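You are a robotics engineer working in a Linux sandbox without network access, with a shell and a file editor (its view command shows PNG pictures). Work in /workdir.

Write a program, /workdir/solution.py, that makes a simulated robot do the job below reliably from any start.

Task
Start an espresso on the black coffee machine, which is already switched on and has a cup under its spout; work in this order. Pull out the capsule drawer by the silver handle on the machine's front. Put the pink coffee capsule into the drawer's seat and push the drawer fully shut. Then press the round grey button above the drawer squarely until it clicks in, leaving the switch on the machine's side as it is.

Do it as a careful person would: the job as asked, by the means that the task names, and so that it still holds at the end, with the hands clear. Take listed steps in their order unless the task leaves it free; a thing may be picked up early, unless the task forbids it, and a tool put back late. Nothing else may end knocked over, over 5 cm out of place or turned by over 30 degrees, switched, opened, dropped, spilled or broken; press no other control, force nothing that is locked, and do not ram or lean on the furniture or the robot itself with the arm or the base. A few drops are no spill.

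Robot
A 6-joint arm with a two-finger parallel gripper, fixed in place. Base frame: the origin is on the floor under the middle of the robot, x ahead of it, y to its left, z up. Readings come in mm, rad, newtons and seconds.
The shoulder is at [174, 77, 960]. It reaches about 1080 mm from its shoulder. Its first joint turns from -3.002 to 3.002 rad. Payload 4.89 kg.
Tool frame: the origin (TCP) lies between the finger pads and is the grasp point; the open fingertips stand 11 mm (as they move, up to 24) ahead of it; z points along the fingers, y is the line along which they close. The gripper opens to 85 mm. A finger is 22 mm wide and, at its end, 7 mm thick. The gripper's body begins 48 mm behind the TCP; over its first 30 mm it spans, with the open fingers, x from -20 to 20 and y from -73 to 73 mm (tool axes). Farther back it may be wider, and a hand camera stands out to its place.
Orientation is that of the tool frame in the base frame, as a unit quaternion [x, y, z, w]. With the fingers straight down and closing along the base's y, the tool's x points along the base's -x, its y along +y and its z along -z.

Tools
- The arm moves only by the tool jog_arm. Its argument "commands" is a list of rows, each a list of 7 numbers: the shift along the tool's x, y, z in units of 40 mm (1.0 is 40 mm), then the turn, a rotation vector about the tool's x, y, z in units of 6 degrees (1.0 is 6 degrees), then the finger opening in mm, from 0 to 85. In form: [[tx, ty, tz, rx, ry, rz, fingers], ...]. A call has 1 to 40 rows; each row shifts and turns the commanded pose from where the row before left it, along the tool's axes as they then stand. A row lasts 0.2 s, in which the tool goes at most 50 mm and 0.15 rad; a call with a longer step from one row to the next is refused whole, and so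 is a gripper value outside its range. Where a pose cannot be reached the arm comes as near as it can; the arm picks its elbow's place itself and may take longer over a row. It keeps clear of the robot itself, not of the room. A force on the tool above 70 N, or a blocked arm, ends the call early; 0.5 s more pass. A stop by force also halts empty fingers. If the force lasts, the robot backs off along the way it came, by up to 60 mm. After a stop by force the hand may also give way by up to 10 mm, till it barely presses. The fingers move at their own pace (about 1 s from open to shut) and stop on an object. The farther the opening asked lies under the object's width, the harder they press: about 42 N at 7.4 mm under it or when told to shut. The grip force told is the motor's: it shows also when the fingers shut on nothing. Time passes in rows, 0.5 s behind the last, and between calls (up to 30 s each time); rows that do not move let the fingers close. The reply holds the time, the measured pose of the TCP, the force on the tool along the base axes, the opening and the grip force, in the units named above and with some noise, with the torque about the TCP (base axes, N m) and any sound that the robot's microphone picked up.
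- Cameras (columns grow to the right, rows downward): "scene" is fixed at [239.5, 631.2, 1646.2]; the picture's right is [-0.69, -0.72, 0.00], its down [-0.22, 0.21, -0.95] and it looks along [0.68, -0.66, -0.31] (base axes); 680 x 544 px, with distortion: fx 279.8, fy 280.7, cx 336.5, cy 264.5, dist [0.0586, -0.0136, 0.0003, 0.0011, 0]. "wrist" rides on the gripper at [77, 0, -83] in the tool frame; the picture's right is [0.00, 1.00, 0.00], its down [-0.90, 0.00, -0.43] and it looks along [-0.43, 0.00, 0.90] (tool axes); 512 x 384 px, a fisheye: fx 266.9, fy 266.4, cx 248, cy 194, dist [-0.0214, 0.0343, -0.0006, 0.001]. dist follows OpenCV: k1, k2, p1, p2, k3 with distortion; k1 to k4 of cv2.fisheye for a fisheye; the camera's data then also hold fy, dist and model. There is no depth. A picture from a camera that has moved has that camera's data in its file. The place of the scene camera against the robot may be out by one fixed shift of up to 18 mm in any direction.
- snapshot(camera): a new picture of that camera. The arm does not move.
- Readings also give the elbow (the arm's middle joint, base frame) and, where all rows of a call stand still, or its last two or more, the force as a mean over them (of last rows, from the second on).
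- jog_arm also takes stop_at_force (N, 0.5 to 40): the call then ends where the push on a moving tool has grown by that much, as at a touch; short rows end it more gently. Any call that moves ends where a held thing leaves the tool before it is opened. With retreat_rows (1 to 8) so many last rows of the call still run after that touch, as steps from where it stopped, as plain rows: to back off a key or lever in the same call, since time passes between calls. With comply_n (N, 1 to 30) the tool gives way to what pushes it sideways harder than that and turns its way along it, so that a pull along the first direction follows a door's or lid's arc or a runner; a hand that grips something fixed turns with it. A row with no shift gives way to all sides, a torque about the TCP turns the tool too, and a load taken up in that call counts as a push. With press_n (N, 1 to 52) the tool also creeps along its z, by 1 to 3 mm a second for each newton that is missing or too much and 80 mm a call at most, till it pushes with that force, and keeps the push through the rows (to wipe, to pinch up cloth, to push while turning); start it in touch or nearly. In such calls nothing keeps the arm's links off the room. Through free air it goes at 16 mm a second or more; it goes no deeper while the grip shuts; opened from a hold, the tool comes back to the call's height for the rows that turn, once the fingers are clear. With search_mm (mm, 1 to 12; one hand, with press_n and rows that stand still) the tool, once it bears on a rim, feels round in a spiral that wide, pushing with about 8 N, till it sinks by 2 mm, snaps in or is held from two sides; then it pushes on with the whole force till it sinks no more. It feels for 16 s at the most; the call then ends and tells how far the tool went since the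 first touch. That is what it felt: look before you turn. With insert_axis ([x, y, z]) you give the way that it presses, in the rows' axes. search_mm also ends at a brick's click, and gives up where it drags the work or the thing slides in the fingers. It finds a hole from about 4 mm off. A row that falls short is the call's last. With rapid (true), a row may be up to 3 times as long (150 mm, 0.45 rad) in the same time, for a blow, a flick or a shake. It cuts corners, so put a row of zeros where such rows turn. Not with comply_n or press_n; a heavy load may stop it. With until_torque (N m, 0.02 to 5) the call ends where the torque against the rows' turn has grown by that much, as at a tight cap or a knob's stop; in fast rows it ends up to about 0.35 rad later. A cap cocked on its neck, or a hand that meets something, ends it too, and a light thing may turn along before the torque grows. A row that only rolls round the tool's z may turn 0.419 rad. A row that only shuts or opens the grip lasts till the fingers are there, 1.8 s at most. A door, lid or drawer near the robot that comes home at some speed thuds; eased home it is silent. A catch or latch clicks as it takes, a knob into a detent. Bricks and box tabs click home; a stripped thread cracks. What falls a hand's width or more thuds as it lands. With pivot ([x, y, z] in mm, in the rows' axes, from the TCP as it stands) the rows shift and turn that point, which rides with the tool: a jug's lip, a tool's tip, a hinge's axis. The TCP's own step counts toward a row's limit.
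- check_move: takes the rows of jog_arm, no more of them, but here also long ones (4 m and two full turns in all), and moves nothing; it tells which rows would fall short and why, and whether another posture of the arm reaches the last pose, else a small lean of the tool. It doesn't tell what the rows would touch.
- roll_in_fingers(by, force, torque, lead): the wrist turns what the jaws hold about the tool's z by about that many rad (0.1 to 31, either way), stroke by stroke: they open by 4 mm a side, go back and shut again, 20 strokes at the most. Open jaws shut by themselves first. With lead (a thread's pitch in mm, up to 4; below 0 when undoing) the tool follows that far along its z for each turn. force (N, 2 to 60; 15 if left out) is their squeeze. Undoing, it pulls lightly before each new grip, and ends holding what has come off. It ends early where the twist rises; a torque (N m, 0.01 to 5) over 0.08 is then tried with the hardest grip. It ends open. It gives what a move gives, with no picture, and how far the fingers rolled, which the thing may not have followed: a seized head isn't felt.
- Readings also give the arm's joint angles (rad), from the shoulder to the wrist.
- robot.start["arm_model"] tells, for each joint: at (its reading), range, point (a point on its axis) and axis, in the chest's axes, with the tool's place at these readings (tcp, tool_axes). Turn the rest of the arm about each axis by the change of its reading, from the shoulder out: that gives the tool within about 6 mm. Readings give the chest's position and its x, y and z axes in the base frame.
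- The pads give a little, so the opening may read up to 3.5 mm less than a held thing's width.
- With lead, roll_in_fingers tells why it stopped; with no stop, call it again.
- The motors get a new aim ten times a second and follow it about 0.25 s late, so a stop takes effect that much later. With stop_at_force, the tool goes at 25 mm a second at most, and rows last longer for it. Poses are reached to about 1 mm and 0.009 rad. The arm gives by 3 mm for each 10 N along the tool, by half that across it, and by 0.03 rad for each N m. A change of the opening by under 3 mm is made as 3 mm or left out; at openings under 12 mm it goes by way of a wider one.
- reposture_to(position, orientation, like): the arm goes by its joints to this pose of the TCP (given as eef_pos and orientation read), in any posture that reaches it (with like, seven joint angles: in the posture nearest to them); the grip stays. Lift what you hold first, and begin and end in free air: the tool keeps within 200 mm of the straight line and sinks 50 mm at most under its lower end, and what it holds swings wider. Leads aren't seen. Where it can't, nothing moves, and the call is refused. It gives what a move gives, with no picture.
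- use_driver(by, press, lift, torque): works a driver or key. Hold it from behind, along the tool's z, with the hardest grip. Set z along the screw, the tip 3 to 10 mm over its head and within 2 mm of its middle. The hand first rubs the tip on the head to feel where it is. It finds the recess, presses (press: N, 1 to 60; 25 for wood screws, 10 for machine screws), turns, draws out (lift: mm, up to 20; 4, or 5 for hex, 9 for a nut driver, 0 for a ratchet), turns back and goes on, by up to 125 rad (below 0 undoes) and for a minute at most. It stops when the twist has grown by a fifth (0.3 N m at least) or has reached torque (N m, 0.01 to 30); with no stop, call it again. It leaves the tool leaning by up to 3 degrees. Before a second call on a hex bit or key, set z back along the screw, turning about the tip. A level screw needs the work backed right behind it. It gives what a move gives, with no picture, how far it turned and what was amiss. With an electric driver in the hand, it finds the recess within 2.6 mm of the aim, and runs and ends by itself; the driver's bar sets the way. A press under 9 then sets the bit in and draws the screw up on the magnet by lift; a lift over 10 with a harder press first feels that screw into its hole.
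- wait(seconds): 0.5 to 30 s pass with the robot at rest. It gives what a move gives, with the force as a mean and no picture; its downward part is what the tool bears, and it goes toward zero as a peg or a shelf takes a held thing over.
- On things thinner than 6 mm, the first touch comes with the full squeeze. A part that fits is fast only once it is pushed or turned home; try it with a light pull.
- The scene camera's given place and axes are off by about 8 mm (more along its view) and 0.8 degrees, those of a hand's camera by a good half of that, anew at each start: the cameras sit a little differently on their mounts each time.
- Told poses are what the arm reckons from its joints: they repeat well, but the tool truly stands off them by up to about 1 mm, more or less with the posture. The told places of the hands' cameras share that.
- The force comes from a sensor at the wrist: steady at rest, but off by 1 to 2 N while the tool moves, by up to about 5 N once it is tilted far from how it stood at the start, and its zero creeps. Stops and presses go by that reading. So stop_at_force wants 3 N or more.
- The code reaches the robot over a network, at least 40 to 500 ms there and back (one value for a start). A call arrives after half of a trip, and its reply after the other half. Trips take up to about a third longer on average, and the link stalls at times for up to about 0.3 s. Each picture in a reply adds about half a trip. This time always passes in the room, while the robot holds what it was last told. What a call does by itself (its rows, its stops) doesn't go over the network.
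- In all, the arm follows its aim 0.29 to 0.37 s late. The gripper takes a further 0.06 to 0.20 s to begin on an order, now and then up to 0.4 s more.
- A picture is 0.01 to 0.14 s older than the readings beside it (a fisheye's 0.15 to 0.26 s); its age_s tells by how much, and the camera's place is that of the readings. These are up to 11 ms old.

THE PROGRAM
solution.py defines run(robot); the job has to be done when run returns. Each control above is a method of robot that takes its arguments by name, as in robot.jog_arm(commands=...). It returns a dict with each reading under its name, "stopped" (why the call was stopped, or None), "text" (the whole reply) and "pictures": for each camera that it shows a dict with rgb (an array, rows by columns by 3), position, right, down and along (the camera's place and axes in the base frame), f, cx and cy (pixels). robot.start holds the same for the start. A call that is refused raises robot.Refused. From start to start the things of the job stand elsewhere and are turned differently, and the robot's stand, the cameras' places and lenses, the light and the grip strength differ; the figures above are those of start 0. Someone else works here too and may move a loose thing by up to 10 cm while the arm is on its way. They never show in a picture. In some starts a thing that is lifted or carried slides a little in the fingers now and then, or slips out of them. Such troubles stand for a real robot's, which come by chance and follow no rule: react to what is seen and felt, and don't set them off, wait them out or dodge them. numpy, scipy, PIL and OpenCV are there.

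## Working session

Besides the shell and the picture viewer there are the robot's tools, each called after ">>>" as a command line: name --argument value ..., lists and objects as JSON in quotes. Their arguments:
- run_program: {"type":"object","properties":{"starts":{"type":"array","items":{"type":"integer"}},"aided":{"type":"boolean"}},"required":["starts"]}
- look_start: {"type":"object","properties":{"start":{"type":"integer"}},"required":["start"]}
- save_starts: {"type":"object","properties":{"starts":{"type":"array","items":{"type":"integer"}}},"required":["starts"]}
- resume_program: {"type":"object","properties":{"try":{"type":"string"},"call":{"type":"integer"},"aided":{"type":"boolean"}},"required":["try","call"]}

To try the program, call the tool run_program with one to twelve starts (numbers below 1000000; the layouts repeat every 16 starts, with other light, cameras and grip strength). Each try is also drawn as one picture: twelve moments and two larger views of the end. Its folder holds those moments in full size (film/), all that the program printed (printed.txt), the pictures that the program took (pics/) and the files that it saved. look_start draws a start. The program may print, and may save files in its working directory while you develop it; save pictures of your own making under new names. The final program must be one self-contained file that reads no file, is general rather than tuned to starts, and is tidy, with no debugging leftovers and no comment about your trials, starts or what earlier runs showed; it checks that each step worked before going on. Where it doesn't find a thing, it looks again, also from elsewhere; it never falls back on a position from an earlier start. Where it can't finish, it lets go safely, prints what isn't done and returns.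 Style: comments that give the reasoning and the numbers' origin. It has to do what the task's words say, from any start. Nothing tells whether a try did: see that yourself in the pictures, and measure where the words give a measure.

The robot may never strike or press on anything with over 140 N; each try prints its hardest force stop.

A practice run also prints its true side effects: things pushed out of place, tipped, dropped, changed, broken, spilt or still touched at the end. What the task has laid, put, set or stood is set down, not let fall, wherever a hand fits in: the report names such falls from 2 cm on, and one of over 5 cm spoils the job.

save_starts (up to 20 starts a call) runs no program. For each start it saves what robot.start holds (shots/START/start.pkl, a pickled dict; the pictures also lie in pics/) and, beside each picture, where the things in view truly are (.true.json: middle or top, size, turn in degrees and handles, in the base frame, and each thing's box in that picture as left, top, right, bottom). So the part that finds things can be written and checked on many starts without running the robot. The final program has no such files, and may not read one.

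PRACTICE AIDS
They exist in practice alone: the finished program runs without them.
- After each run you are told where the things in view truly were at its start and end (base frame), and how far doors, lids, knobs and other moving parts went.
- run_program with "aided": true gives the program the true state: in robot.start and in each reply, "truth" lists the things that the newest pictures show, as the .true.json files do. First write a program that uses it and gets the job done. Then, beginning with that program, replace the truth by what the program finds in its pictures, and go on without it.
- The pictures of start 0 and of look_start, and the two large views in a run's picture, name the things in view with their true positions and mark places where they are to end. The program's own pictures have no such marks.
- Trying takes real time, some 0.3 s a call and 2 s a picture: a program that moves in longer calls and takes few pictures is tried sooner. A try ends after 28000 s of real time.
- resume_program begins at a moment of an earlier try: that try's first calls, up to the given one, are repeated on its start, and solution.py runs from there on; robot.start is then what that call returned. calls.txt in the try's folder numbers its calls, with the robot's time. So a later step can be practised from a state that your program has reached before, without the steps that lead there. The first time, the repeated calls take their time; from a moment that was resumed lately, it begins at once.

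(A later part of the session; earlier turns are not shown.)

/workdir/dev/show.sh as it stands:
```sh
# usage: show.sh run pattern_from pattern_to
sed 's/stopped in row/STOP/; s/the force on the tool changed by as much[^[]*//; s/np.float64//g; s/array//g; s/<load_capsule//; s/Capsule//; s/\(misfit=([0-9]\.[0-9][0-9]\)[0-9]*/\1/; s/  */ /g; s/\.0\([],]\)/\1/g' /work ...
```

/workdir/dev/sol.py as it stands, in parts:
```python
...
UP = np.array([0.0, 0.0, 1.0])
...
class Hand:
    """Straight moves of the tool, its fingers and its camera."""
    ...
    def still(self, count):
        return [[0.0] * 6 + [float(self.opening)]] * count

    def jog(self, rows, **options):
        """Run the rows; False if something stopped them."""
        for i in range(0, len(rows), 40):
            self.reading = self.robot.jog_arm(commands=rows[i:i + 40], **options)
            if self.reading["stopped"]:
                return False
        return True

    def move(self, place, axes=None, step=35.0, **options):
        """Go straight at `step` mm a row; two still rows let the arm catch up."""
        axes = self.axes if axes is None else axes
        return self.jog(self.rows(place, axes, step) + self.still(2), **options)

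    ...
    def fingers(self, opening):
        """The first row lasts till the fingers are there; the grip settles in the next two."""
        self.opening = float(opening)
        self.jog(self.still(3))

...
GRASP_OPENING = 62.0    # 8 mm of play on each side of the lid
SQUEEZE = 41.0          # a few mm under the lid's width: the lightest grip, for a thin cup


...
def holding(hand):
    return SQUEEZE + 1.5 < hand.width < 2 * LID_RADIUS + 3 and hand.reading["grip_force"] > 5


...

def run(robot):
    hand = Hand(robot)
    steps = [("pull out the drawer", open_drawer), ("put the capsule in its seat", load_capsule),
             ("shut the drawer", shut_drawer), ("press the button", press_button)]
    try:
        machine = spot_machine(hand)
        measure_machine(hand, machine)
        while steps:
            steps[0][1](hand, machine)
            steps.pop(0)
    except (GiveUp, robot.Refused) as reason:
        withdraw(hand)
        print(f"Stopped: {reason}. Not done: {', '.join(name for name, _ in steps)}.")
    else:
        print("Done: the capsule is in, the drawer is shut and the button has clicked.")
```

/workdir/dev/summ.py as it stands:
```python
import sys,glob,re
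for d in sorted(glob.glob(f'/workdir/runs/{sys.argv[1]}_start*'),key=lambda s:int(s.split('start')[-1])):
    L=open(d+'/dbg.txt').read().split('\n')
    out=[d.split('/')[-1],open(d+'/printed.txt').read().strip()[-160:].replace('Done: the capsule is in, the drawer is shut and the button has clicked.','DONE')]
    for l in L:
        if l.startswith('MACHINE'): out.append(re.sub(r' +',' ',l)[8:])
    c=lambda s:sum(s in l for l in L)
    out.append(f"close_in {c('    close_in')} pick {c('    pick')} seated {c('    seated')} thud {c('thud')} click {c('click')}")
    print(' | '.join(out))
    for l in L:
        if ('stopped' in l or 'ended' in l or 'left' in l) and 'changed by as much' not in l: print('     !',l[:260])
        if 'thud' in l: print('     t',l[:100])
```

```bash
cd /workdir && python3 dev/summ.py 010; bash dev/show.sh 010_start22 "close_in \(" NOTHING 200
```

```text
010_start16 | DONE | [ 782.7 -154.7 1185.7] -0.46 8 [ 3.3 -0.4 4.6] [0.1 0.4 0.3] | close_in 1 pick 1 seated 1 thud 1 click 1
     t 61 131.2 slide_drawer<shut_drawer {'stop_at_force': 10} [768.3, -173.9, 1128.0] F [-4.1, -0.1, 3.0] 
010_start17 | DONE | [ 783.2 -104.4 1184.9] -0.06 8 [ 1.5 5. -9.4] [-0.1 0.5 0.2] | close_in 1 pick 1 seated 1 thud 0 click 1
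010_start18 | DONE | [ 733.2 -104.3 1184.9] -0.25 8 [-2.5 -3.9 10.3] [0. 0.1 0.2] | close_in 1 pick 1 seated 1 thud 0 click 1
010_start19 | DONE | [ 732.8 -55.7 1185.6] -0.25 8 [-1.5 -5.5 5.8] [-0.2 0.3 0.3] | close_in 1 pick 1 seated 1 thud 0 click 1
010_start20 | DONE | [ 783. -55.1 1184.4] -0.42 8 [ 0.4 3. -0.3] [0.1 0.2 0.2] | close_in 2 pick 2 seated 1 thud 0 click 1
010_start21 | DONE | [ 683.4 -54.3 1185.4] -0.12 8 [ 1.6 1.9 -7.9] [-0. 0.1 0. ] | close_in 1 pick 1 seated 1 thud 0 click 1
010_start22 | Stopped: the capsule has fallen over. Not done: put the capsule in its seat, shut the drawer, press the button. | [ 733.7 -105.4 1185.7] -0.49 8 [-1.6 2.3 -0.6] [-0.2 0.1 0.7] | close_in 2 pick 1 seated 1 thud 0 click 0
     ! 44 83.3 travel<set_in_seat  [729.0, -385.6, 1149.0] F [-0.5, -0.8, -0.5] w 40.9 0.0  stopped in row 5: the held thing left the tool; the commanded pose is now the measured one [([777.0, -444.0, 1043.0], 74)] [110.0, -0.0]
010_start23 | DONE | [ 591.7 515.3 1184.4] 44.94 8 [-3.8 -0.4 -7.8] [ 0.3 -0.4 0. ] | close_in 1 pick 1 seated 1 thud 0 click 1
010_start24 | DONE | [ 782.9 -54.7 1185. ] -0.38 8 [-2.1 1. 6.5] [-0. 0. 0.1] | close_in 1 pick 1 seated 1 thud 0 click 1
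010_start25 | Stopped: the capsule could not be put into the seat. Not done: put the capsule in its seat, shut the drawer, press the button. | [ 733.2 -104.1 1185.2] -0.19 8 [-5.8 0.4 -0.7] [-0.3 -0.2 -0.3] | close_in 8 pick 8 seated 0 thud 0 click 0
010_start26 | DONE | [ 734.1 -54.8 1184.9] -0.69 8 [ 1. -0.6 5.2] [ 0.2 0.2 -0.4] | close_in 1 pick 1 seated 1 thud 0 click 1
010_start27 | DONE | [ 783.4 -155.4 1184.7] -0.34 8 [-2.1 9.1 -4.5] [ 0.3 0.1 -0. ] | close_in 1 pick 1 seated 1 thud 0 click 1
 close_in (lid=([ 771.1, -451. , 1057.4]), axis=([0., 0., 1.]), misfit=(0.51))
37 72.3 pick [770.8, -450.5, 1116.7] F [-0.1, -0.2, 0.1] w 61.9 0.2 [([772, -451, 1040], 0)] [110, -0]
38 74.0 pick [771.1, -451.1, 1093.4] F [-0.3, -0.8, 0.2] w 61.9 0.0 [([772, -451, 1040], 0)] [110, -0]
39 PIC still_there<pick [([772, -451, 1040], 0)] [110, -0]
 still_there (lid=([ 771.5, -451. , 1057.3]), axis=([0., 0., 1.]), misfit=(0.42))
40 77.0 pick {'stop_at_force': 4} [771.1, -450.7, 1059.3] F [0, -0.9, 0.1] w 61.6 0.0 [([772, -451, 1040], 0)] [110, -0]
41 PIC still_there<pick [([772, -451, 1040], 0)] [110, -0]
 still_there (lid=([ 772.5, -451.6, 1056.2]), axis=([0., 0., 1.]), misfit=(0.88))
42 79.3 pick [771.1, -450.7, 1059.6] F [0.2, -1.1, 0.7] w 44.5 17.6 [([772, -451, 1041], 0)] [110, -0]
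43 81.8 pick [771.1, -450.5, 1116.9] F [0.4, -0.7, -0.6] w 44.5 18.0 [([772, -451, 1098], 0)] [110, -0]
 pick 25
44 83.3 travel<set_in_seat [729, -385.6, 1149] F [-0.5, -0.8, -0.5] w 40.9 0.0 STOP 5: the held thing left the tool; the commanded pose is now the measured one [([777, -444, 1043], 74)] [110, -0]
45 PIC held_capsule<set_in_seat [([781, -443, 1042], 74)] [110, -0]
 held_capsule None
46 86.6 seated [689, -150.1, 1205.4] F [-0.1, -1.4, -0.7] w 40.9 0.0 [([782, -442, 1042], 75)] [110, -0]
47 PIC seated [([782, -442, 1042], 75)] [110, -0]
48 88.7 seated [690.1, -100, 1206.1] F [-0.6, -1.4, 0] w 40.9 0.1 [([782, -442, 1042], 75)] [110, -0]
49 PIC seated [([782, -442, 1042], 75)] [110, -0]
 seated False
50 90.7 travel<spot_capsule [633.3, -124.6, 1225.4] F [0.1, -0.9, -0.3] w 85.1 0.0 [([782, -442, 1042], 75)] [110, -0]
51 PIC spot_capsule [([782, -442, 1042], 75)] [110, -0]
 fit_resting (lid=([ 792. , -466.4, 1040. ]), axis=([ 0.2, -0.9, 0.3]), misfit=(0.21))
53 93.9 travel<close_in [671.3, -295, 1191.1] F [0.3, 0, -0.5] w 85.1 0.0 [([782, -442, 1042], 75)] [110, -0]
54 96.5 travel<close_in [743.2, -488, 1134.1] F [0.3, -0.6, -0.3] w 85.1 0.1 [([782, -442, 1042], 75)] [110, -0]
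55 PIC close_in [([782, -442, 1042], 75)] [110, -0]
57 98.9 travel<close_in [777.6, -433.1, 1135.1] F [-0.4, -0.9, -0.3] w 85.1 0.1 [([782, -442, 1042], 75)] [110, -0]
58 PIC close_in [([782, -442, 1042], 75)] [110, -0]
 fit_resting (lid=([ 785.5, -457.8, 1046.6]), axis=([ 0.2, -0.9, 0.3]), misfit=(0.52))
 close_in (lid=([ 785.5, -457.8, 1046.6]), axis=([ 0.2, -0.9, 0.3]), misfit=(0.52))
59 102.7 withdraw {'stop_at_force': 15} [760.6, -422.5, 1180.9] F [0.3, -0.8, -0.5] w 85.1 0.0 [([782, -442, 1042], 75)] [110, -0]
```

```bash
cd /workdir && bash dev/show.sh 010_start25 "spot_capsule" NOTHING 170 | head -50; echo; bash dev/show.sh 010_start20 "close_in \(" "seated True" 170
```

```text
27 61.5 travel<spot_capsule [633.2, -123.2, 1225.3] F [0.3, -0.2, -0.1] w 84.7 0.0 [([756, -485, 1040], 0)] [110, -0]
28 PIC spot_capsule [([756, -485, 1040], 0)] [110, -0]
 fit_resting (lid=([ 743.7, -464. , 1068.2]), axis=([0., 0., 1.]), misfit=(0.32))
30 64.6 travel<close_in [672.7, -294, 1189.9] F [0.5, -1.5, 0] w 84.7 0.0 [([756, -485, 1040], 0)] [110, -0]
31 67.0 travel<close_in [692.5, -485.1, 1163.4] F [0.8, -1.1, -0.3] w 84.7 0.2 [([756, -485, 1040], 0)] [110, -0]
32 PIC close_in [([756, -485, 1040], 0)] []
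34 69.3 travel<close_in [730.7, -430.1, 1163.5] F [0.5, -1.5, 0.4] w 84.7 0.1 [([756, -485, 1040], 0)] []
35 PIC close_in [([756, -485, 1040], 0)] []
 fit_resting (lid=([ 754.7, -482.7, 1058.6]), axis=([0., 0., 1.]), misfit=(0.80))
 close_in (lid=([ 754.7, -482.7, 1058.6]), axis=([0., 0., 1.]), misfit=(0.80))
37 71.8 pick [754.9, -482.9, 1118.7] F [0.7, -0.9, 0.2] w 62.0 0.0 [([756, -485, 1040], 0)] []
38 73.7 pick [754.7, -482.8, 1094.6] F [1, -1.7, 1] w 62.0 0.0 [([756, -485, 1040], 0)] []
39 PIC still_there<pick [([756, -485, 1040], 0)] []
 still_there (lid=([ 753.4, -482.5, 1058.5]), axis=([0., 0., 1.]), misfit=(0.38))
40 76.7 pick {'stop_at_force': 4} [754.4, -482.4, 1060.5] F [0.9, -1.8, 0.7] w 62.0 0.1 [([756, -485, 1040], 0)] []
41 PIC still_there<pick [([756, -485, 1040], 0)] []
 still_there (lid=([ 754.5, -482.8, 1056.5]), axis=([0., 0., 1.]), misfit=(0.60))
42 83.4 pick [754.4, -482.4, 1060.7] F [0.7, -1.8, 0.9] w 44.0 3.8 [([756, -485, 1041], 0)] []
43 85.2 pick [754.4, -482.4, 1060.7] F [0.6, -1.8, 0.6] w 62.0 0.1 [([756, -485, 1040], 0)] []
44 87.4 pick [754.4, -482.5, 1118.5] F [0, -1.4, -0.4] w 62.0 0.0 [([756, -485, 1040], 0)] []
 pick None
46 89.4 travel<close_in [704.6, -502.7, 1153.4] F [0.9, -1.4, -0.3] w 62.0 0.1 [([756, -485, 1040], 0)] []
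47 PIC close_in [([756, -485, 1040], 0)] []
49 91.8 travel<close_in [741.4, -449, 1154.1] F [0.1, -1.8, 0.1] w 62.0 0.0 [([756, -485, 1040], 0)] []
50 PIC close_in [([756, -485, 1040], 0)] []
 fit_resting (lid=([ 754.5, -482.9, 1058.6]), axis=([0., 0., 1.]), misfit=(0.87))
 close_in (lid=([ 754.5, -482.9, 1058.6]), axis=([0., 0., 1.]), misfit=(0.87))
52 94.2 pick [754.1, -483.2, 1118.2] F [0.3, -0.9, 0.5] w 62.0 0.1 [([756, -485, 1040], 0)] []
53 95.8 pick [754.2, -483.2, 1094.7] F [0.4, -1.1, 0.4] w 62.0 0.1 [([756, -485, 1040], 0)] []
54 PIC still_there<pick [([756, -485, 1040], 0)] []
 still_there (lid=([ 753.9, -482.4, 1058.6]), axis=([0., 0., 1.]), misfit=(0.40))
55 98.8 pick {'stop_at_force': 4} [754, -481.7, 1060.6] F [0.7, -1.8, -0.2] w 62.0 0.0 [([756, -485, 1040], 0)] []
56 PIC still_there<pick [([756, -485, 1040], 0)] []
 still_there (lid=([ 753.9, -482.5, 1056.9]), axis=([0., 0., 1.]), misfit=(0.64))
57 105.4 pick [754, -481.8, 1060.6] F [0.1, -1.6, 0.2] w 43.6 4.3 [([756, -485, 1041], 0)] []
58 107.2 pick [754, -481.8, 1060.6] F [0.7, -1.4, 0.3] w 62.0 0.1 [([756, -485, 1040], 0)] []
59 109.5 pick [754.2, -483.4, 1118.6] F [0.3, -1.4, -0.3] w 62.0 0.1 [([756, -485, 1040], 0)] []
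 pick None
61 111.4 travel<close_in [704.9, -502.4, 1153.9] F [0.9, -1.1, -0.5] w 62.0 0.1 [([756, -485, 1040], 0)] []
62 PIC close_in [([756, -485, 1040], 0)] []
64 113.7 travel<close_in [740.9, -450, 1153.5] F [-0.1, -1.8, 0] w 62.0 0.1 [([756, -485, 1040], 0)] []
65 PIC close_in [([756, -485, 1040], 0)] []
 fit_resting (lid=([ 754.6, -482.5, 1059.1]), axis=([0., 0., 1.]), misfit=(0.81))
 close_in (lid=([ 754.6, -482.5, 1059.1]), axis=([0., 0., 1.]), misfit=(0.81))
67 116.1 pick [754.8, -481.7, 1118.8] F [0.3, -1.6, -0.2] w 62.0 0.0 [([756, -485, 1040], 0)] []
68 117.8 pick [754, -482.6, 1094.7] F [0.4, -1.2, 0.6] w 62.0 0.1 [([756, -485, 1040], 0)] []
69 PIC still_there<pick [([756, -485, 1040], 0)] []
 still_there (lid=([ 754. , -482. , 1058.4]), axis=([0., 0., 1.]), misfit=(0.40))
70 120.8 pick {'stop_at_force': 4} [755.4, -482, 1061.2] F [0.5, -1.2, 0.8] w 62.0 0.1 [([756, -485, 1040], 0)] []
71 PIC still_there<pick [([756, -485, 1040], 0)] []

 close_in (lid=([ 808.7, -382. , 1056.4]), axis=([0., 0., 1.]), misfit=(0.68))
37 68.8 pick [809.1, -381.7, 1116.6] F [-1.5, 0.8, -0.7] w 61.9 0.0 [([810, -382, 1040], 0)] [110, -0]
38 70.6 pick [808.3, -381.9, 1092.5] F [-1.8, 0.3, -0.2] w 61.9 0.0 [([897, -396, 1040], 0)] [110, -0]
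39 PIC still_there<pick [([897, -396, 1040], 0)] [110, -0]
 still_there None
40 72.2 pick [809.2, -382, 1115.8] F [-1.7, 0.5, -0.6] w 61.9 0.0 [([897, -396, 1040], 0)] [110, -0]
 pick None
42 73.9 travel<close_in [761.5, -409, 1152] F [-1.7, 0.3, -0.4] w 61.9 0.0 [([897, -396, 1040], 0)] [110, -0]
43 PIC close_in [([897, -396, 1040], 0)] [110, -0]
45 75.8 travel<close_in [790.7, -350.6, 1150.7] F [-1.7, 0, -0.2] w 61.9 0.0 [([897, -396, 1040], 0)] [110, -0]
46 PIC close_in [([897, -396, 1040], 0)] [110, -0]
 fit_resting (lid=([ 897.1, -396.5, 1054.2]), axis=([0., 0., 1.]), misfit=(0.55))
 fit_resting (lid=([ 896.6, -396. , 1054.9]), axis=([0., 0., 1.]), misfit=(0.41))
48 77.9 travel<close_in [850.5, -423.9, 1150.2] F [-1.6, 0.4, -0.7] w 61.9 0.0 [([897, -396, 1040], 0)] [110, -0]
49 PIC close_in [([897, -396, 1040], 0)] [110, -0]
51 79.8 travel<close_in [878.5, -364.8, 1150.4] F [-1.4, 0.2, -0.8] w 61.9 0.1 [([897, -396, 1040], 0)] [110, -0]
52 PIC close_in [([897, -396, 1040], 0)] [110, -0]
 fit_resting (lid=([ 895.4, -395.2, 1056.4]), axis=([0., 0., 1.]), misfit=(0.65))
 close_in (lid=([ 895.4, -395.2, 1056.4]), axis=([0., 0., 1.]), misfit=(0.65))
54 81.8 pick [895.2, -395.3, 1115.9] F [-1.5, 0.6, 0] w 61.9 0.1 [([897, -396, 1040], 0)] [110, -0]
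55 83.4 pick [895.4, -395.4, 1092.4] F [-1.3, 0.3, -0.2] w 61.9 0.0 [([897, -396, 1040], 0)] [110, -0]
56 PIC still_there<pick [([897, -396, 1040], 0)] [110, -0]
 still_there (lid=([ 894.5, -395.3, 1056.8]), axis=([0., 0., 1.]), misfit=(0.34))
57 86.2 pick {'stop_at_force': 4} [895.3, -395.5, 1058.1] F [-1.5, 0, -0.1] w 61.9 0.1 [([897, -396, 1040], 0)] [110, -0]
58 PIC still_there<pick [([897, -396, 1040], 0)] [110, -0]
 still_there (lid=([ 895.1, -395.5, 1055.3]), axis=([0., 0., 1.]), misfit=(0.57))
59 88.3 pick [895.2, -395.6, 1058.4] F [-1.2, 0, 0.3] w 43.9 19.6 [([897, -396, 1041], 0)] [110, -0]
60 90.7 pick [895.4, -395.6, 1115.8] F [-1.5, 0.5, -0.7] w 43.9 20.2 [([897, -396, 1098], 0)] [110, -0]
 pick 25
61 94.5 travel<set_in_seat [721.7, -243.6, 1189.3] F [-1.1, -0.2, -0.1] w 43.9 20.5 [([723, -243, 1171], 0)] [110, -0]
62 97.5 travel<set_in_seat [743.4, -74.6, 1190.4] F [-1.1, -0.5, -0.6] w 43.9 20.3 [([745, -74, 1172], 1)] [110, -0]
63 PIC held_capsule<set_in_seat [([745, -74, 1172], 1)] [110, -0]
 held_capsule (lid=([ 744. , -74.3, 1185.8]), axis=([-0., 0., 1.]), misfit=(0.82))
64 100.7 set_in_seat {'stop_at_force': 4} [743.6, -75.2, 1147.8] F [-1.1, -0.1, -0.2] w 43.9 19.4 [([745, -75, 1130], 0)] [110, -0]
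65 103.7 set_in_seat {'stop_at_force': 3} [743.7, -75.4, 1138.8] F [-1.4, 0, 0.7] w 43.9 20.1 STOP 12: [([745, -75, 1121], 0)] [110, -0]
66 105.3 set_in_seat [743.7, -75.3, 1138.8] F [-1.1, -0.3, 0.5] w 55.3 0.0 [([745, -75, 1120], 0)] [110, -0]
67 107.9 set_in_seat [734.2, -75.4, 1193.8] F [-0.8, 0.2, -0.3] w 55.3 0.2 [([745, -75, 1120], 0)] [110, -0]
68 109.5 seated [738.1, -100, 1204.2] F [-0.7, 0.1, -0.4] w 55.3 0.0 [([745, -75, 1120], 0)] [110, -0]
69 PIC seated [([745, -75, 1120], 0)] [110, -0]
70 111.3 seated [738.9, -49.7, 1204] F [-0.5, 0, 0.4] w 55.3 0.0 [([745, -75, 1120], 0)] [110, -0]
71 PIC seated [([745, -75, 1120], 0)] [110, -0]
 fit_resting (lid=([ 744.2, -75.5, 1136.8]), axis=([0., 0., 1.]), misfit=(0.75))
 seated True
```

```bash
cd /workdir && grep -E " pick  \[" runs/010_start25/dbg.txt | grep -E " w 4[0-9]" | cut -c1-110; cat runs/010_start25/calls.txt | sed -n 38,44p; python3 - <<'E'
s=open('dev/sol.py').read()
i=s.index('def run(robot):')
open('dev/base.py','w').write(s[:i])
E
cat > dev/e1.py <<'E'
def run(robot):
    h=Hand(robot); h.opening=62
    def p(n): print(n,h.reading['time_s'],h.place,h.width,h.reading['grip_force'],h.reading['ft_force'])
    h.fingers(41); p('41'); print(h.reading['text'][:900])
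    h.fingers(38); p('38')
    h.fingers(62); p('62')
    h.fingers(40); p('40')
    h.fingers(62)
    h.fingers(39); p('39')
    h.fingers(62)
    h.move(h.place-3*UP,step=3)
    h.fingers(41); p('41 low')
    h.fingers(62)
    h.fingers(40); p('40 low')
    h.fingers(62)
    h.fingers(0); p('0 low')
    h.jog(h.still(10)); p('0 low')
    h.fingers(62)
    h.move(h.place+50*UP)
E
cat dev/base.py dev/e1.py > solution.py
```

```text
38 73.7 s jog_arm
39 73.9 s snapshot
40 76.7 s jog_arm
41 77.0 s snapshot
42 83.4 s jog_arm
43 85.2 s jog_arm
44 87.4 s jog_arm
```

>>> resume_program --try "010_start25" --call 41

```text
start 25: the program ran to its end; ended at 121 s after 16 calls; force stops 0; side effects: none; picture: runs/011_start25/film.png
truly, at the start (base frame, mm): coffee capsule middle [756.0, -485.0, 1040.0], turned 3.0 degrees; brew button middle [737.0, -105.0, 1185.0], slid to -0.0 (shut 0.0, open 4.0)
truly, at the end (base frame, mm): coffee capsule middle [756.0, -485.0, 1040.0], turned 3.0 degrees; sweets box middle [935.0, -486.0, 1067.0], turned -100.0 degrees; coffee capsule middle [747.0, -300.0, 1040.0], turned -90.0 degrees; sweetener box middle [935.0, -408.0, 1073.0], turned -100.0 degrees; coffee capsule middle [807.0, -300.0, 1040.0], turned -90.0 degrees; coffee capsule middle [865.0, -320.0, 1040.0], turned -90.0 degrees; sugar box middle [935.0, -330.0, 1067.0], turned -100.0 degrees; fitting room curtain middle [361.0, -636.0, 1135.0], its own corners [[1119.0, -622.0, 22.0], [-404.0, -707.0, 23.0], [-340.0, -635.0, 2250.0], [1065.0, -635.0, 2250.0]], 3% lying open
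truly, parts that move: brew button slides from 0 (shut) to 4 (open) mm: -0 at the start, -0 to -0 on the way, -0 at the end; coffee machine switch turns from 0 (shut) to 70 (open) degrees: 70 at the start, 70 to 70 on the way, 70 at the end
41 83.3 [ 754.2 -482.2 1060.6] 44.0 4.3 [0.7, -1.7, 0.8]
time_s: 83.3
eef_pos: [754.2, -482.2, 1060.6]
orientation: [0.295, 0.931, -0.065, 0.204]
ft_force: [0.7, -1.7, 0.8]
mean force: [0.82, -1.62, 0.8]
torque: [0.23, 0.1, 0.04]
gripper_width: 44.0
grip_force: 4.3
joint angles: [-0.787, 0.641, 0.0, 1.087, 2.152, 1.497, -0.159]
elbow: [243.9, -175.0, 1300.8]
joints allow a turn about the tool's z of: [3.142, -2.793]
chest position: [0.2, 0.0, 960.0]
chest axes: [[1.0, 0.0, 0.0], [0.0, 1.0, 0.0], [0.0, 0.0, 1.0]]
38 85.0 [ 754.1 -482.2 1060.6] 44.0 18.1 [0.9, -1.4, 0.8]
62 86.8 [ 754.1 -482.2 1060.6] 62.5 0.0 [0.7, -1.6, 0.4]
40 93.1 [ 754.1 -482.2 1060.7] 44.0 5.4 [0.7, -1.8, 0.5]
39 97.4 [ 754.4 -482.4 1061.3] 44.0 18.7 [0.6, -1.4, 0.6]
41 low 107.0 [ 754.4 -482.4 1058.2] 44.0 3.4 [0.6, -1.6, 0.9]
40 low 110.8 [ 754.4 -482.4 1058.2] 44.0 5.6 [0.4, -1.3, 0.7]
0 low 114.6 [ 754.2 -482.3 1057.2] 43.6 19.2 [0.4, -1.3, 0.5]
0 low 117.5 [ 754.2 -482.3 1057.2] 43.6 19.4 [0.1, -1.2, 0.7]
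```

```bash
cd /workdir && for r in 009_start6 009_start0; do grep -E "still_there<pick" -A2 runs/$r/dbg.txt | cut -c1-130|tail -3; done; for d in runs/009_* runs/010_*; do echo -n "$d "; grep -E "pick +\[" $d/dbg.txt | grep -E " w 4[0-9]" | head -1| sed 's/.* w //' | cut -c1-10 | tr '\n' ' ';  grep -E "press_button +\[" $d/dbg.txt | head -1| sed 's/.* w //' | cut -c1-10; done
cat > dev/e1.py <<'E'
def run(robot):
    h=Hand(robot); h.opening=62
    def p(n): print(n,h.reading['time_s'],h.place,h.width,h.reading['grip_force'],h.reading['ft_force'])
    h.fingers(41); p('41')
    h.fingers(62)
    h.fingers(39); p('39')
    h.fingers(62)
    h.fingers(0); p('0')
    h.jog(h.still(10)); p('0')
    h.fingers(62)
    h.fingers(41); p('41')
    h.fingers(62)
    h.move(h.place+50*UP)
E
cat dev/base.py dev/e1.py > solution.py
```

```text
41 PIC still_there<pick [([772.0, -451.0, 1040.0], 0)] []
    still_there Capsule(lid=array([ 771. , -450.6, 1056.2]), axis=array([0., 0., 1.]), misfit=np.float64(0.4163163204546292))
42 75.7 pick<load_capsule  [771.1, -450.9, 1059.6] F [0.2, 0.8, 3.0] w 44.6 17.0   [([772.0, -451.0, 1041.0], 0)] []
41 PIC still_there<pick [([817.0, -456.0, 1040.0], 0)] [110.0, -0.0]
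    still_there Capsule(lid=array([ 816.2, -455.3, 1056.9]), axis=array([0., 0., 1.]), misfit=np.float64(0.6897488174883915))
42 77.0 pick<load_capsule  [814.0, -453.6, 1062.4] F [-0.9, -0.6, 0.0] w 45.6 20.3   [([817.0, -456.0, 1041.0], 0)] [110.0, -0.0]
runs/009_start0 0.0 33.5  
runs/009_start10 0.0 16.6  
runs/009_start12 0.0 33.0  
runs/009_start13 0.0 33.1  
runs/009_start14 0.0 20.2  
runs/009_start15 0.0 33.0  
runs/009_start4 0.0 23.0  
runs/009_start5 0.0 30.8  
runs/009_start6 0.0 35.4  
runs/009_start7 0.0 26.6  
runs/009_start8 0.0 20.7  
runs/009_start9 0.0 24.2  
runs/010_start16 0.0 25.0  
runs/010_start17 0.0 32.6  
runs/010_start18 0.0 28.6  
runs/010_start19 0.0 21.6  
runs/010_start20 0.0 34.5  
runs/010_start21 0.0 28.8  
runs/010_start22 runs/010_start23 0.0 16.3  
runs/010_start24 0.0 17.8  
runs/010_start25 runs/010_start26 0.0 32.6  
runs/010_start27 0.0 32.2  
```

>>> resume_program --try "009_start6" --call 41

```text
start 6: the program ran to its end; ended at 95 s after 10 calls; force stops 0; side effects: none; picture: runs/012_start6/film.png
truly, at the start (base frame, mm): capsule drawer middle [797.0, -125.0, 1118.0], slid to 0.0 (shut 0.0, open 110.0); coffee capsule middle [772.0, -451.0, 1040.0], turned -110.0 degrees; capsule seat top [804.0, -125.0, 1105.0], turned -90.0 degrees; brew button middle [737.0, -105.0, 1185.0], slid to -0.0 (shut 0.0, open 4.0)
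truly, at the end (base frame, mm): coffee capsule middle [772.0, -451.0, 1040.0], turned -109.0 degrees; coffee capsule middle [751.0, -300.0, 1040.0], turned -90.0 degrees; coffee capsule middle [811.0, -300.0, 1040.0], turned -90.0 degrees; coffee capsule middle [869.0, -320.0, 1040.0], turned -90.0 degrees; sweetener box middle [939.0, -408.0, 1073.0], turned -100.0 degrees; sweets box middle [939.0, -486.0, 1067.0], turned -100.0 degrees; sugar box middle [939.0, -330.0, 1067.0], turned -100.0 degrees; water tank middle [1010.0, -125.0, 967.0], turned -90.0 degrees
truly, parts that move: capsule drawer slides from 0 (shut) to 110 (open) mm: 0 at the start, 0 to 110 on the way, 110 at the end; brew button slides from 0 (shut) to 4 (open) mm: -0 at the start, -0 to -0 on the way, -0 at the end
41 76.5 [ 771.1 -450.5 1059.8] 44.6 17.2 [0.2, 1.0, 3.2]
39 80.4 [ 770.9 -450.3 1059.5] 44.6 17.7 [-0.1, 1.2, 1.2]
0 84.3 [ 770.9 -450.2 1059.8] 44.6 42.0 [0.5, 1.0, 3.2]
0 87.1 [ 770.9 -450.2 1059.8] 44.6 41.4 [0.3, 1.2, 3.3]
41 91.0 [ 770.7 -450.1 1059.3] 44.6 16.8 [-0.4, 1.0, 0.8]
```

```bash
cd /workdir && python3 - <<'E'
s=open('dev/sol.py').read()
s=s.replace('''SQUEEZE = 41.0          # a few mm under the lid's width: the lightest grip, for a thin cup
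''','''SQUEEZE = 38.5          # 6 mm under the lid's width gives a moderate grip of about 20 N
''')
s=s.replace('''hand.reading["grip_force"] > 5''','''hand.reading["grip_force"] > 3''')
open('dev/sol.py','w').write(s)
E
cat dev/sol.py dev/wrap.py > solution.py
```

```text
(no output)
```

>>> run_program --starts '[22,25,28,29,30,31,32,33,34,35,36,37]' --aided true

```text
start 22: the program ran to its end; ended at 139 s after 68 calls; force stops 0; side effects: none; picture: runs/013_start22/film.png
truly, at the start (base frame, mm): capsule drawer middle [797.0, -125.0, 1118.0], slid to 0.0 (shut 0.0, open 110.0); coffee capsule middle [772.0, -451.0, 1040.0], turned -110.0 degrees; capsule seat top [804.0, -125.0, 1105.0], turned -90.0 degrees; brew button middle [737.0, -105.0, 1185.0], slid to -0.0 (shut 0.0, open 4.0)
truly, at the end (base frame, mm): capsule drawer middle [797.0, -125.0, 1118.0], slid to 0.0 (shut 0.0, open 110.0); coffee capsule middle [804.0, -125.0, 1120.0], turned -77.0 degrees; brew button middle [737.0, -105.0, 1185.0], slid to -0.0 (shut 0.0, open 4.0); espresso cup middle [795.0, -136.0, 1008.0], turned -90.0 degrees; coffee capsule middle [751.0, -300.0, 1040.0], turned -90.0 degrees; coffee machine switch middle [890.0, -42.0, 1070.0], turned to 70.0 degrees (shut 0.0, open 70.0); coffee capsule middle [811.0, -300.0, 1040.0], turned -90.0 degrees; roll of interfacing tape middle [624.0, 80.0, 867.0], turned -90.0 degrees; coffee capsule middle [869.0, -320.0, 1040.0], turned -90.0 degrees; pack of insoles middle [945.0, 149.0, 1209.0], turned -88.0 degrees; sugar box middle [939.0, -330.0, 1067.0], turned -100.0 degrees
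truly, parts that move: capsule drawer slides from 0 (shut) to 110 (open) mm: 0 at the start, 0 to 110 on the way, 0 at the end; brew button slides from 0 (shut) to 4 (open) mm: -0 at the start, -0 to 4 on the way, -0 at the end; coffee machine switch turns from 0 (shut) to 70 (open) degrees: 70 at the start, 70 to 70 on the way, 70 at the end
Done: the capsule is in, the drawer is shut and the button has clicked.

start 25: the program ran to its end; ended at 140 s after 68 calls; force stops 0; side effects: none; picture: runs/013_start25/film.png
truly, at the start (base frame, mm): coffee capsule middle [756.0, -485.0, 1040.0], turned 3.0 degrees; brew button middle [737.0, -105.0, 1185.0], slid to -0.0 (shut 0.0, open 4.0)
truly, at the end (base frame, mm): capsule drawer middle [797.0, -125.0, 1118.0], slid to 0.0 (shut 0.0, open 110.0); coffee capsule middle [806.0, -124.0, 1120.0], turned 38.0 degrees; brew button middle [737.0, -105.0, 1185.0], slid to -0.0 (shut 0.0, open 4.0); espresso cup middle [795.0, -136.0, 1008.0], turned -90.0 degrees; coffee capsule middle [747.0, -300.0, 1040.0], turned -90.0 degrees; coffee capsule middle [807.0, -300.0, 1040.0], turned -90.0 degrees; coffee machine switch middle [890.0, -42.0, 1070.0], turned to 70.0 degrees (shut 0.0, open 70.0); coffee capsule middle [865.0, -320.0, 1040.0], turned -90.0 degrees; sugar box middle [935.0, -330.0, 1067.0], turned -100.0 degrees; pack of insoles middle [945.0, 149.0, 1209.0], turned -88.0 degrees
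truly, parts that move: brew button slides from 0 (shut) to 4 (open) mm: -0 at the start, -0 to 4 on the way, -0 at the end; capsule drawer slides from 0 (shut) to 110 (open) mm: 0 at the start, 0 to 110 on the way, 0 at the end; coffee machine switch turns from 0 (shut) to 70 (open) degrees: 70 at the start, 70 to 70 on the way, 70 at the end
Done: the capsule is in, the drawer is shut and the button has clicked.

start 28: the program ran to its end; ended at 144 s after 68 calls; force stops 0; side effects: none; picture: runs/013_start28/film.png
truly, at the start (base frame, mm): coffee capsule middle [772.0, -422.0, 1040.0], turned 88.0 degrees
truly, at the end (base frame, mm): capsule drawer middle [797.0, -75.0, 1118.0], slid to 0.0 (shut 0.0, open 110.0); coffee capsule middle [806.0, -75.0, 1120.0], turned 119.0 degrees; brew button middle [737.0, -55.0, 1185.0], slid to -0.0 (shut 0.0, open 4.0); espresso cup middle [795.0, -86.0, 1008.0], turned -90.0 degrees; coffee capsule middle [762.0, -250.0, 1040.0], turned -90.0 degrees; coffee machine switch middle [890.0, 8.0, 1070.0], turned to 70.0 degrees (shut 0.0, open 70.0); coffee capsule middle [822.0, -250.0, 1040.0], turned -90.0 degrees; coffee capsule middle [880.0, -270.0, 1040.0], turned -90.0 degrees; pack of insoles middle [945.0, 199.0, 1209.0], turned -88.0 degrees
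truly, parts that move: capsule drawer slides from 0 (shut) to 110 (open) mm: 0 at the start, 0 to 110 on the way, 0 at the end; brew button slides from 0 (shut) to 4 (open) mm: -0 at the start, -0 to 4 on the way, -0 at the end; coffee machine switch turns from 0 (shut) to 70 (open) degrees: 70 at the start, 70 to 70 on the way, 70 at the end
Done: the capsule is in, the drawer is shut and the button has clicked.

start 29: the program ran to its end; ended at 127 s after 68 calls; force stops 0; side effects: none; picture: runs/013_start29/film.png
truly, at the start (base frame, mm): capsule drawer middle [797.0, -125.0, 1118.0], slid to 0.0 (shut 0.0, open 110.0); coffee capsule middle [765.0, -425.0, 1040.0], turned 160.0 degrees; capsule seat top [804.0, -125.0, 1105.0], turned -90.0 degrees; brew button middle [737.0, -105.0, 1185.0], slid to -0.0 (shut 0.0, open 4.0)
truly, at the end (base frame, mm): capsule drawer middle [797.0, -125.0, 1118.0], slid to 0.0 (shut 0.0, open 110.0); coffee capsule middle [805.0, -125.0, 1120.0], turned -170.0 degrees; brew button middle [737.0, -105.0, 1185.0], slid to -0.0 (shut 0.0, open 4.0); espresso cup middle [795.0, -136.0, 1008.0], turned -90.0 degrees; coffee capsule middle [754.0, -300.0, 1040.0], turned -90.0 degrees; coffee machine switch middle [890.0, -42.0, 1070.0], turned to 70.0 degrees (shut 0.0, open 70.0); coffee capsule middle [814.0, -300.0, 1040.0], turned -90.0 degrees; coffee capsule middle [872.0, -320.0, 1040.0], turned -90.0 degrees; pack of insoles middle [945.0, 149.0, 1209.0], turned -88.0 degrees; sugar box middle [942.0, -330.0, 1067.0], turned -100.0 degrees
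truly, parts that move: capsule drawer slides from 0 (shut) to 110 (open) mm: 0 at the start, 0 to 110 on the way, 0 at the end; brew button slides from 0 (shut) to 4 (open) mm: -0 at the start, -0 to 4 on the way, -0 at the end; coffee machine switch turns from 0 (shut) to 70 (open) degrees: 70 at the start, 70 to 70 on the way, 70 at the end
Done: the capsule is in, the drawer is shut and the button has clicked.

start 30: the program ran to its end; ended at 139 s after 85 calls; force stops 0; side effects: none; picture: runs/013_start30/film.png
truly, at the start (base frame, mm): capsule drawer middle [797.0, -125.0, 1118.0], slid to 0.0 (shut 0.0, open 110.0); coffee capsule middle [762.0, -369.0, 1040.0], turned 178.0 degrees; capsule seat top [804.0, -125.0, 1105.0], turned -90.0 degrees; brew button middle [737.0, -105.0, 1185.0], slid to -0.0 (shut 0.0, open 4.0)
truly, at the end (base frame, mm): capsule drawer middle [797.0, -125.0, 1118.0], slid to 0.0 (shut 0.0, open 110.0); coffee capsule middle [808.0, -124.0, 1120.0], turned -144.0 degrees; brew button middle [737.0, -105.0, 1185.0], slid to -0.0 (shut 0.0, open 4.0); espresso cup middle [795.0, -136.0, 1008.0], turned -90.0 degrees; coffee capsule middle [732.0, -300.0, 1040.0], turned -90.0 degrees; coffee capsule middle [792.0, -300.0, 1040.0], turned -90.0 degrees; coffee machine switch middle [890.0, -42.0, 1070.0], turned to 70.0 degrees (shut 0.0, open 70.0); coffee capsule middle [850.0, -320.0, 1040.0], turned -90.0 degrees; roll of interfacing tape middle [624.0, 80.0, 867.0], turned -90.0 degrees; sugar box middle [920.0, -330.0, 1067.0], turned -100.0 degrees; pack of insoles middle [945.0, 149.0, 1209.0], turned -88.0 degrees
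truly, parts that move: capsule drawer slides from 0 (shut) to 110 (open) mm: 0 at the start, 0 to 110 on the way, 0 at the end; brew button slides from 0 (shut) to 4 (open) mm: -0 at the start, -0 to 4 on the way, -0 at the end; coffee machine switch turns from 0 (shut) to 70 (open) degrees: 70 at the start, 70 to 70 on the way, 70 at the end
Done: the capsule is in, the drawer is shut and the button has clicked.

start 31: the program ran to its end; ended at 142 s after 68 calls; force stops 0; side effects: none; picture: runs/013_start31/film.png
truly, at the start (base frame, mm): capsule drawer middle [797.0, -125.0, 1118.0], slid to 0.0 (shut 0.0, open 110.0); coffee capsule middle [762.0, -402.0, 1040.0], turned -1.0 degrees; capsule seat top [804.0, -125.0, 1105.0], turned -90.0 degrees
truly, at the end (base frame, mm): capsule drawer middle [797.0, -125.0, 1118.0], slid to 0.0 (shut 0.0, open 110.0); coffee capsule middle [803.0, -125.0, 1120.0], turned 29.0 degrees; brew button middle [737.0, -105.0, 1185.0], slid to -0.0 (shut 0.0, open 4.0); espresso cup middle [795.0, -136.0, 1008.0], turned -90.0 degrees; coffee capsule middle [756.0, -300.0, 1040.0], turned -90.0 degrees; coffee machine switch middle [890.0, -42.0, 1070.0], turned to 70.0 degrees (shut 0.0, open 70.0); coffee capsule middle [816.0, -300.0, 1040.0], turned -90.0 degrees; coffee capsule middle [874.0, -320.0, 1040.0], turned -90.0 degrees; pack of insoles middle [945.0, 149.0, 1209.0], turned -88.0 degrees; sugar box middle [944.0, -330.0, 1067.0], turned -100.0 degrees
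truly, parts that move: capsule drawer slides from 0 (shut) to 110 (open) mm: 0 at the start, 0 to 110 on the way, 0 at the end; brew button slides from 0 (shut) to 4 (open) mm: -0 at the start, -0 to 4 on the way, -0 at the end; coffee machine switch turns from 0 (shut) to 70 (open) degrees: 70 at the start, 70 to 70 on the way, 70 at the end
Done: the capsule is in, the drawer is shut and the button has clicked.

start 32: the program ran to its end; ended at 139 s after 86 calls; force stops 0; side effects: none; picture: runs/013_start32/film.png
truly, at the start (base frame, mm): capsule drawer middle [847.0, -175.0, 1118.0], slid to 0.0 (shut 0.0, open 110.0); coffee capsule middle [817.0, -456.0, 1040.0], turned -157.0 degrees; capsule seat top [854.0, -175.0, 1105.0], turned -90.0 degrees; brew button middle [787.0, -155.0, 1185.0], slid to -0.0 (shut 0.0, open 4.0)
truly, at the end (base frame, mm): capsule drawer middle [847.0, -175.0, 1118.0], slid to 0.0 (shut 0.0, open 110.0); coffee capsule middle [852.0, -174.0, 1120.0], turned -123.0 degrees; brew button middle [787.0, -155.0, 1185.0], slid to -0.0 (shut 0.0, open 4.0); espresso cup middle [845.0, -186.0, 1008.0], turned -90.0 degrees; coffee capsule middle [806.0, -350.0, 1040.0], turned -90.0 degrees; coffee machine switch middle [940.0, -92.0, 1070.0], turned to 70.0 degrees (shut 0.0, open 70.0); coffee capsule middle [866.0, -350.0, 1040.0], turned -90.0 degrees; roll of interfacing tape middle [674.0, 30.0, 867.0], turned -90.0 degrees; coffee capsule middle [924.0, -370.0, 1040.0], turned -90.0 degrees; pack of insoles middle [995.0, 99.0, 1209.0], turned -88.0 degrees; sugar box middle [994.0, -380.0, 1067.0], turned -100.0 degrees
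truly, parts that move: capsule drawer slides from 0 (shut) to 110 (open) mm: 0 at the start, 0 to 110 on the way, 0 at the end; brew button slides from 0 (shut) to 4 (open) mm: -0 at the start, -0 to 4 on the way, -0 at the end; coffee machine switch turns from 0 (shut) to 70 (open) degrees: 70 at the start, 70 to 70 on the way, 70 at the end
Done: the capsule is in, the drawer is shut and the button has clicked.

start 33: the program ran to its end; ended at 127 s after 68 calls; force stops 0; side effects: none; picture: runs/013_start33/film.png
truly, at the start (base frame, mm): capsule drawer middle [847.0, -125.0, 1118.0], slid to 0.0 (shut 0.0, open 110.0); coffee capsule middle [809.0, -403.0, 1040.0], turned -163.0 degrees; brew button middle [787.0, -105.0, 1185.0], slid to -0.0 (shut 0.0, open 4.0)
truly, at the end (base frame, mm): capsule drawer middle [847.0, -125.0, 1118.0], slid to 0.0 (shut 0.0, open 110.0); coffee capsule middle [853.0, -125.0, 1120.0], turned -142.0 degrees; brew button middle [787.0, -105.0, 1185.0], slid to -0.0 (shut 0.0, open 4.0); espresso cup middle [845.0, -136.0, 1008.0], turned -90.0 degrees; coffee capsule middle [796.0, -300.0, 1040.0], turned -90.0 degrees; coffee capsule middle [856.0, -300.0, 1040.0], turned -90.0 degrees; coffee machine switch middle [940.0, -42.0, 1070.0], turned to 70.0 degrees (shut 0.0, open 70.0); roll of interfacing tape middle [674.0, 80.0, 867.0], turned -90.0 degrees; coffee capsule middle [914.0, -320.0, 1040.0], turned -90.0 degrees; sugar box middle [984.0, -330.0, 1067.0], turned -100.0 degrees; pack of insoles middle [995.0, 149.0, 1209.0], turned -88.0 degrees
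truly, parts that move: capsule drawer slides from 0 (shut) to 110 (open) mm: 0 at the start, 0 to 110 on the way, 0 at the end; brew button slides from 0 (shut) to 4 (open) mm: -0 at the start, -0 to 4 on the way, -0 at the end; coffee machine switch turns from 0 (shut) to 70 (open) degrees: 70 at the start, 70 to 70 on the way, 70 at the end
Done: the capsule is in, the drawer is shut and the button has clicked.

start 34: the program ran to its end; ended at 5 s after 4 calls; force stops 0; side effects: none; picture: runs/013_start34/film.png
truly, at the start (base frame, mm): capsule drawer middle [797.0, -125.0, 1118.0], slid to 0.0 (shut 0.0, open 110.0); coffee capsule middle [758.0, -464.0, 1040.0], turned -76.0 degrees; brew button middle [737.0, -105.0, 1185.0], slid to -0.0 (shut 0.0, open 4.0); fitting room curtain middle [361.0, -636.0, 1135.0], its own corners [[1119.0, -622.0, 22.0], [-404.0, -707.0, 23.0], [-340.0, -635.0, 2250.0], [1065.0, -635.0, 2250.0]], 3% lying open
truly, at the end (base frame, mm): capsule drawer middle [797.0, -125.0, 1118.0], slid to 0.0 (shut 0.0, open 110.0); coffee capsule middle [758.0, -464.0, 1040.0], turned -76.0 degrees; capsule seat top [804.0, -125.0, 1105.0], turned -90.0 degrees; brew button middle [737.0, -105.0, 1185.0], slid to -0.0 (shut 0.0, open 4.0); fitting room curtain middle [361.0, -636.0, 1135.0], its own corners [[1119.0, -622.0, 22.0], [-404.0, -707.0, 23.0], [-340.0, -635.0, 2250.0], [1065.0, -635.0, 2250.0]], 3% lying open
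truly, parts that move: capsule drawer slides from 0 (shut) to 110 (open) mm: 0 at the start, 0 to 0 on the way, 0 at the end; brew button slides from 0 (shut) to 4 (open) mm: -0 at the start, -0 to -0 on the way, -0 at the end
Stopped: the arm could not get where it had to go. Not done: pull out the drawer, put the capsule in its seat, shut the drawer, press the button.

start 35: the program ran to its end; ended at 136 s after 68 calls; force stops 0; side effects: none; picture: runs/013_start35/film.png
truly, at the start (base frame, mm): capsule drawer middle [797.0, -75.0, 1118.0], slid to 0.0 (shut 0.0, open 110.0); coffee capsule middle [770.0, -322.0, 1040.0], turned 18.0 degrees; capsule seat top [804.0, -75.0, 1105.0], turned -90.0 degrees
truly, at the end (base frame, mm): capsule drawer middle [797.0, -75.0, 1118.0], slid to 0.0 (shut 0.0, open 110.0); coffee capsule middle [806.0, -76.0, 1120.0], turned 67.0 degrees; capsule seat top [804.0, -75.0, 1105.0], turned -90.0 degrees; brew button middle [737.0, -55.0, 1185.0], slid to -0.0 (shut 0.0, open 4.0); espresso cup middle [795.0, -86.0, 1008.0], turned -90.0 degrees; coffee capsule middle [758.0, -250.0, 1040.0], turned -90.0 degrees; coffee machine switch middle [890.0, 8.0, 1070.0], turned to 70.0 degrees (shut 0.0, open 70.0); coffee capsule middle [818.0, -250.0, 1040.0], turned -90.0 degrees; coffee capsule middle [876.0, -270.0, 1040.0], turned -90.0 degrees; pack of insoles middle [945.0, 199.0, 1209.0], turned -88.0 degrees; sugar box middle [946.0, -280.0, 1067.0], turned -100.0 degrees
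truly, parts that move: capsule drawer slides from 0 (shut) to 110 (open) mm: 0 at the start, 0 to 110 on the way, 0 at the end; brew button slides from 0 (shut) to 4 (open) mm: -0 at the start, -0 to 4 on the way, -0 at the end; coffee machine switch turns from 0 (shut) to 70 (open) degrees: 70 at the start, 70 to 70 on the way, 70 at the end
Done: the capsule is in, the drawer is shut and the button has clicked.

start 36: the program ran to its end; ended at 130 s after 68 calls; force stops 0; side effects: none; picture: runs/013_start36/film.png
truly, at the start (base frame, mm): capsule drawer middle [847.0, -75.0, 1118.0], slid to 0.0 (shut 0.0, open 110.0); coffee capsule middle [810.0, -382.0, 1040.0], turned 88.0 degrees; capsule seat top [854.0, -75.0, 1105.0], turned -90.0 degrees; brew button middle [787.0, -55.0, 1185.0], slid to -0.0 (shut 0.0, open 4.0); fitting room curtain middle [411.0, -586.0, 1135.0], its own corners [[1169.0, -572.0, 22.0], [-354.0, -657.0, 23.0], [-290.0, -585.0, 2250.0], [1115.0, -585.0, 2250.0]], 3% lying open
truly, at the end (base frame, mm): capsule drawer middle [847.0, -75.0, 1118.0], slid to 0.0 (shut 0.0, open 110.0); coffee capsule middle [855.0, -75.0, 1120.0], turned 114.0 degrees; brew button middle [787.0, -55.0, 1185.0], slid to -0.0 (shut 0.0, open 4.0); espresso cup middle [845.0, -86.0, 1008.0], turned -90.0 degrees; coffee capsule middle [810.0, -250.0, 1040.0], turned -90.0 degrees; coffee machine switch middle [940.0, 8.0, 1070.0], turned to 70.0 degrees (shut 0.0, open 70.0); coffee capsule middle [870.0, -250.0, 1040.0], turned -90.0 degrees; roll of interfacing tape middle [674.0, 130.0, 867.0], turned -90.0 degrees; coffee capsule middle [928.0, -270.0, 1040.0], turned -90.0 degrees; pack of insoles middle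 [995.0, 199.0, 1209.0], turned -88.0 degrees
truly, parts that move: capsule drawer slides from 0 (shut) to 110 (open) mm: 0 at the start, 0 to 110 on the way, 0 at the end; brew button slides from 0 (shut) to 4 (open) mm: -0 at the start, -0 to 4 on the way, -0 at the end; coffee machine switch turns from 0 (shut) to 70 (open) degrees: 70 at the start, 70 to 70 on the way, 70 at the end
Done: the capsule is in, the drawer is shut and the button has clicked.

start 37: the program ran to its end; ended at 5 s after 4 calls; force stops 0; side effects: none; picture: runs/013_start37/film.png
truly, at the start (base frame, mm): capsule drawer middle [747.0, -75.0, 1118.0], slid to 0.0 (shut 0.0, open 110.0); coffee capsule middle [727.0, -420.0, 1040.0], turned -74.0 degrees; brew button middle [687.0, -55.0, 1185.0], slid to -0.0 (shut 0.0, open 4.0); fitting room curtain middle [311.0, -586.0, 1135.0], its own corners [[1069.0, -572.0, 22.0], [-454.0, -657.0, 23.0], [-390.0, -585.0, 2250.0], [1015.0, -585.0, 2250.0]], 3% lying open
truly, at the end (base frame, mm): capsule drawer middle [747.0, -75.0, 1118.0], slid to 0.0 (shut 0.0, open 110.0); coffee capsule middle [727.0, -420.0, 1040.0], turned -74.0 degrees; brew button middle [687.0, -55.0, 1185.0], slid to -0.0 (shut 0.0, open 4.0); fitting room curtain middle [311.0, -586.0, 1135.0], its own corners [[1069.0, -572.0, 22.0], [-454.0, -657.0, 23.0], [-390.0, -585.0, 2250.0], [1015.0, -585.0, 2250.0]], 3% lying open
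truly, parts that move: capsule drawer slides from 0 (shut) to 110 (open) mm: 0 at the start, 0 to 0 on the way, 0 at the end; brew button slides from 0 (shut) to 4 (open) mm: -0 at the start, -0 to -0 on the way, -0 at the end
Stopped: the arm could not get where it had to go. Not done: pull out the drawer, put the capsule in its seat, shut the drawer, press the button.
```

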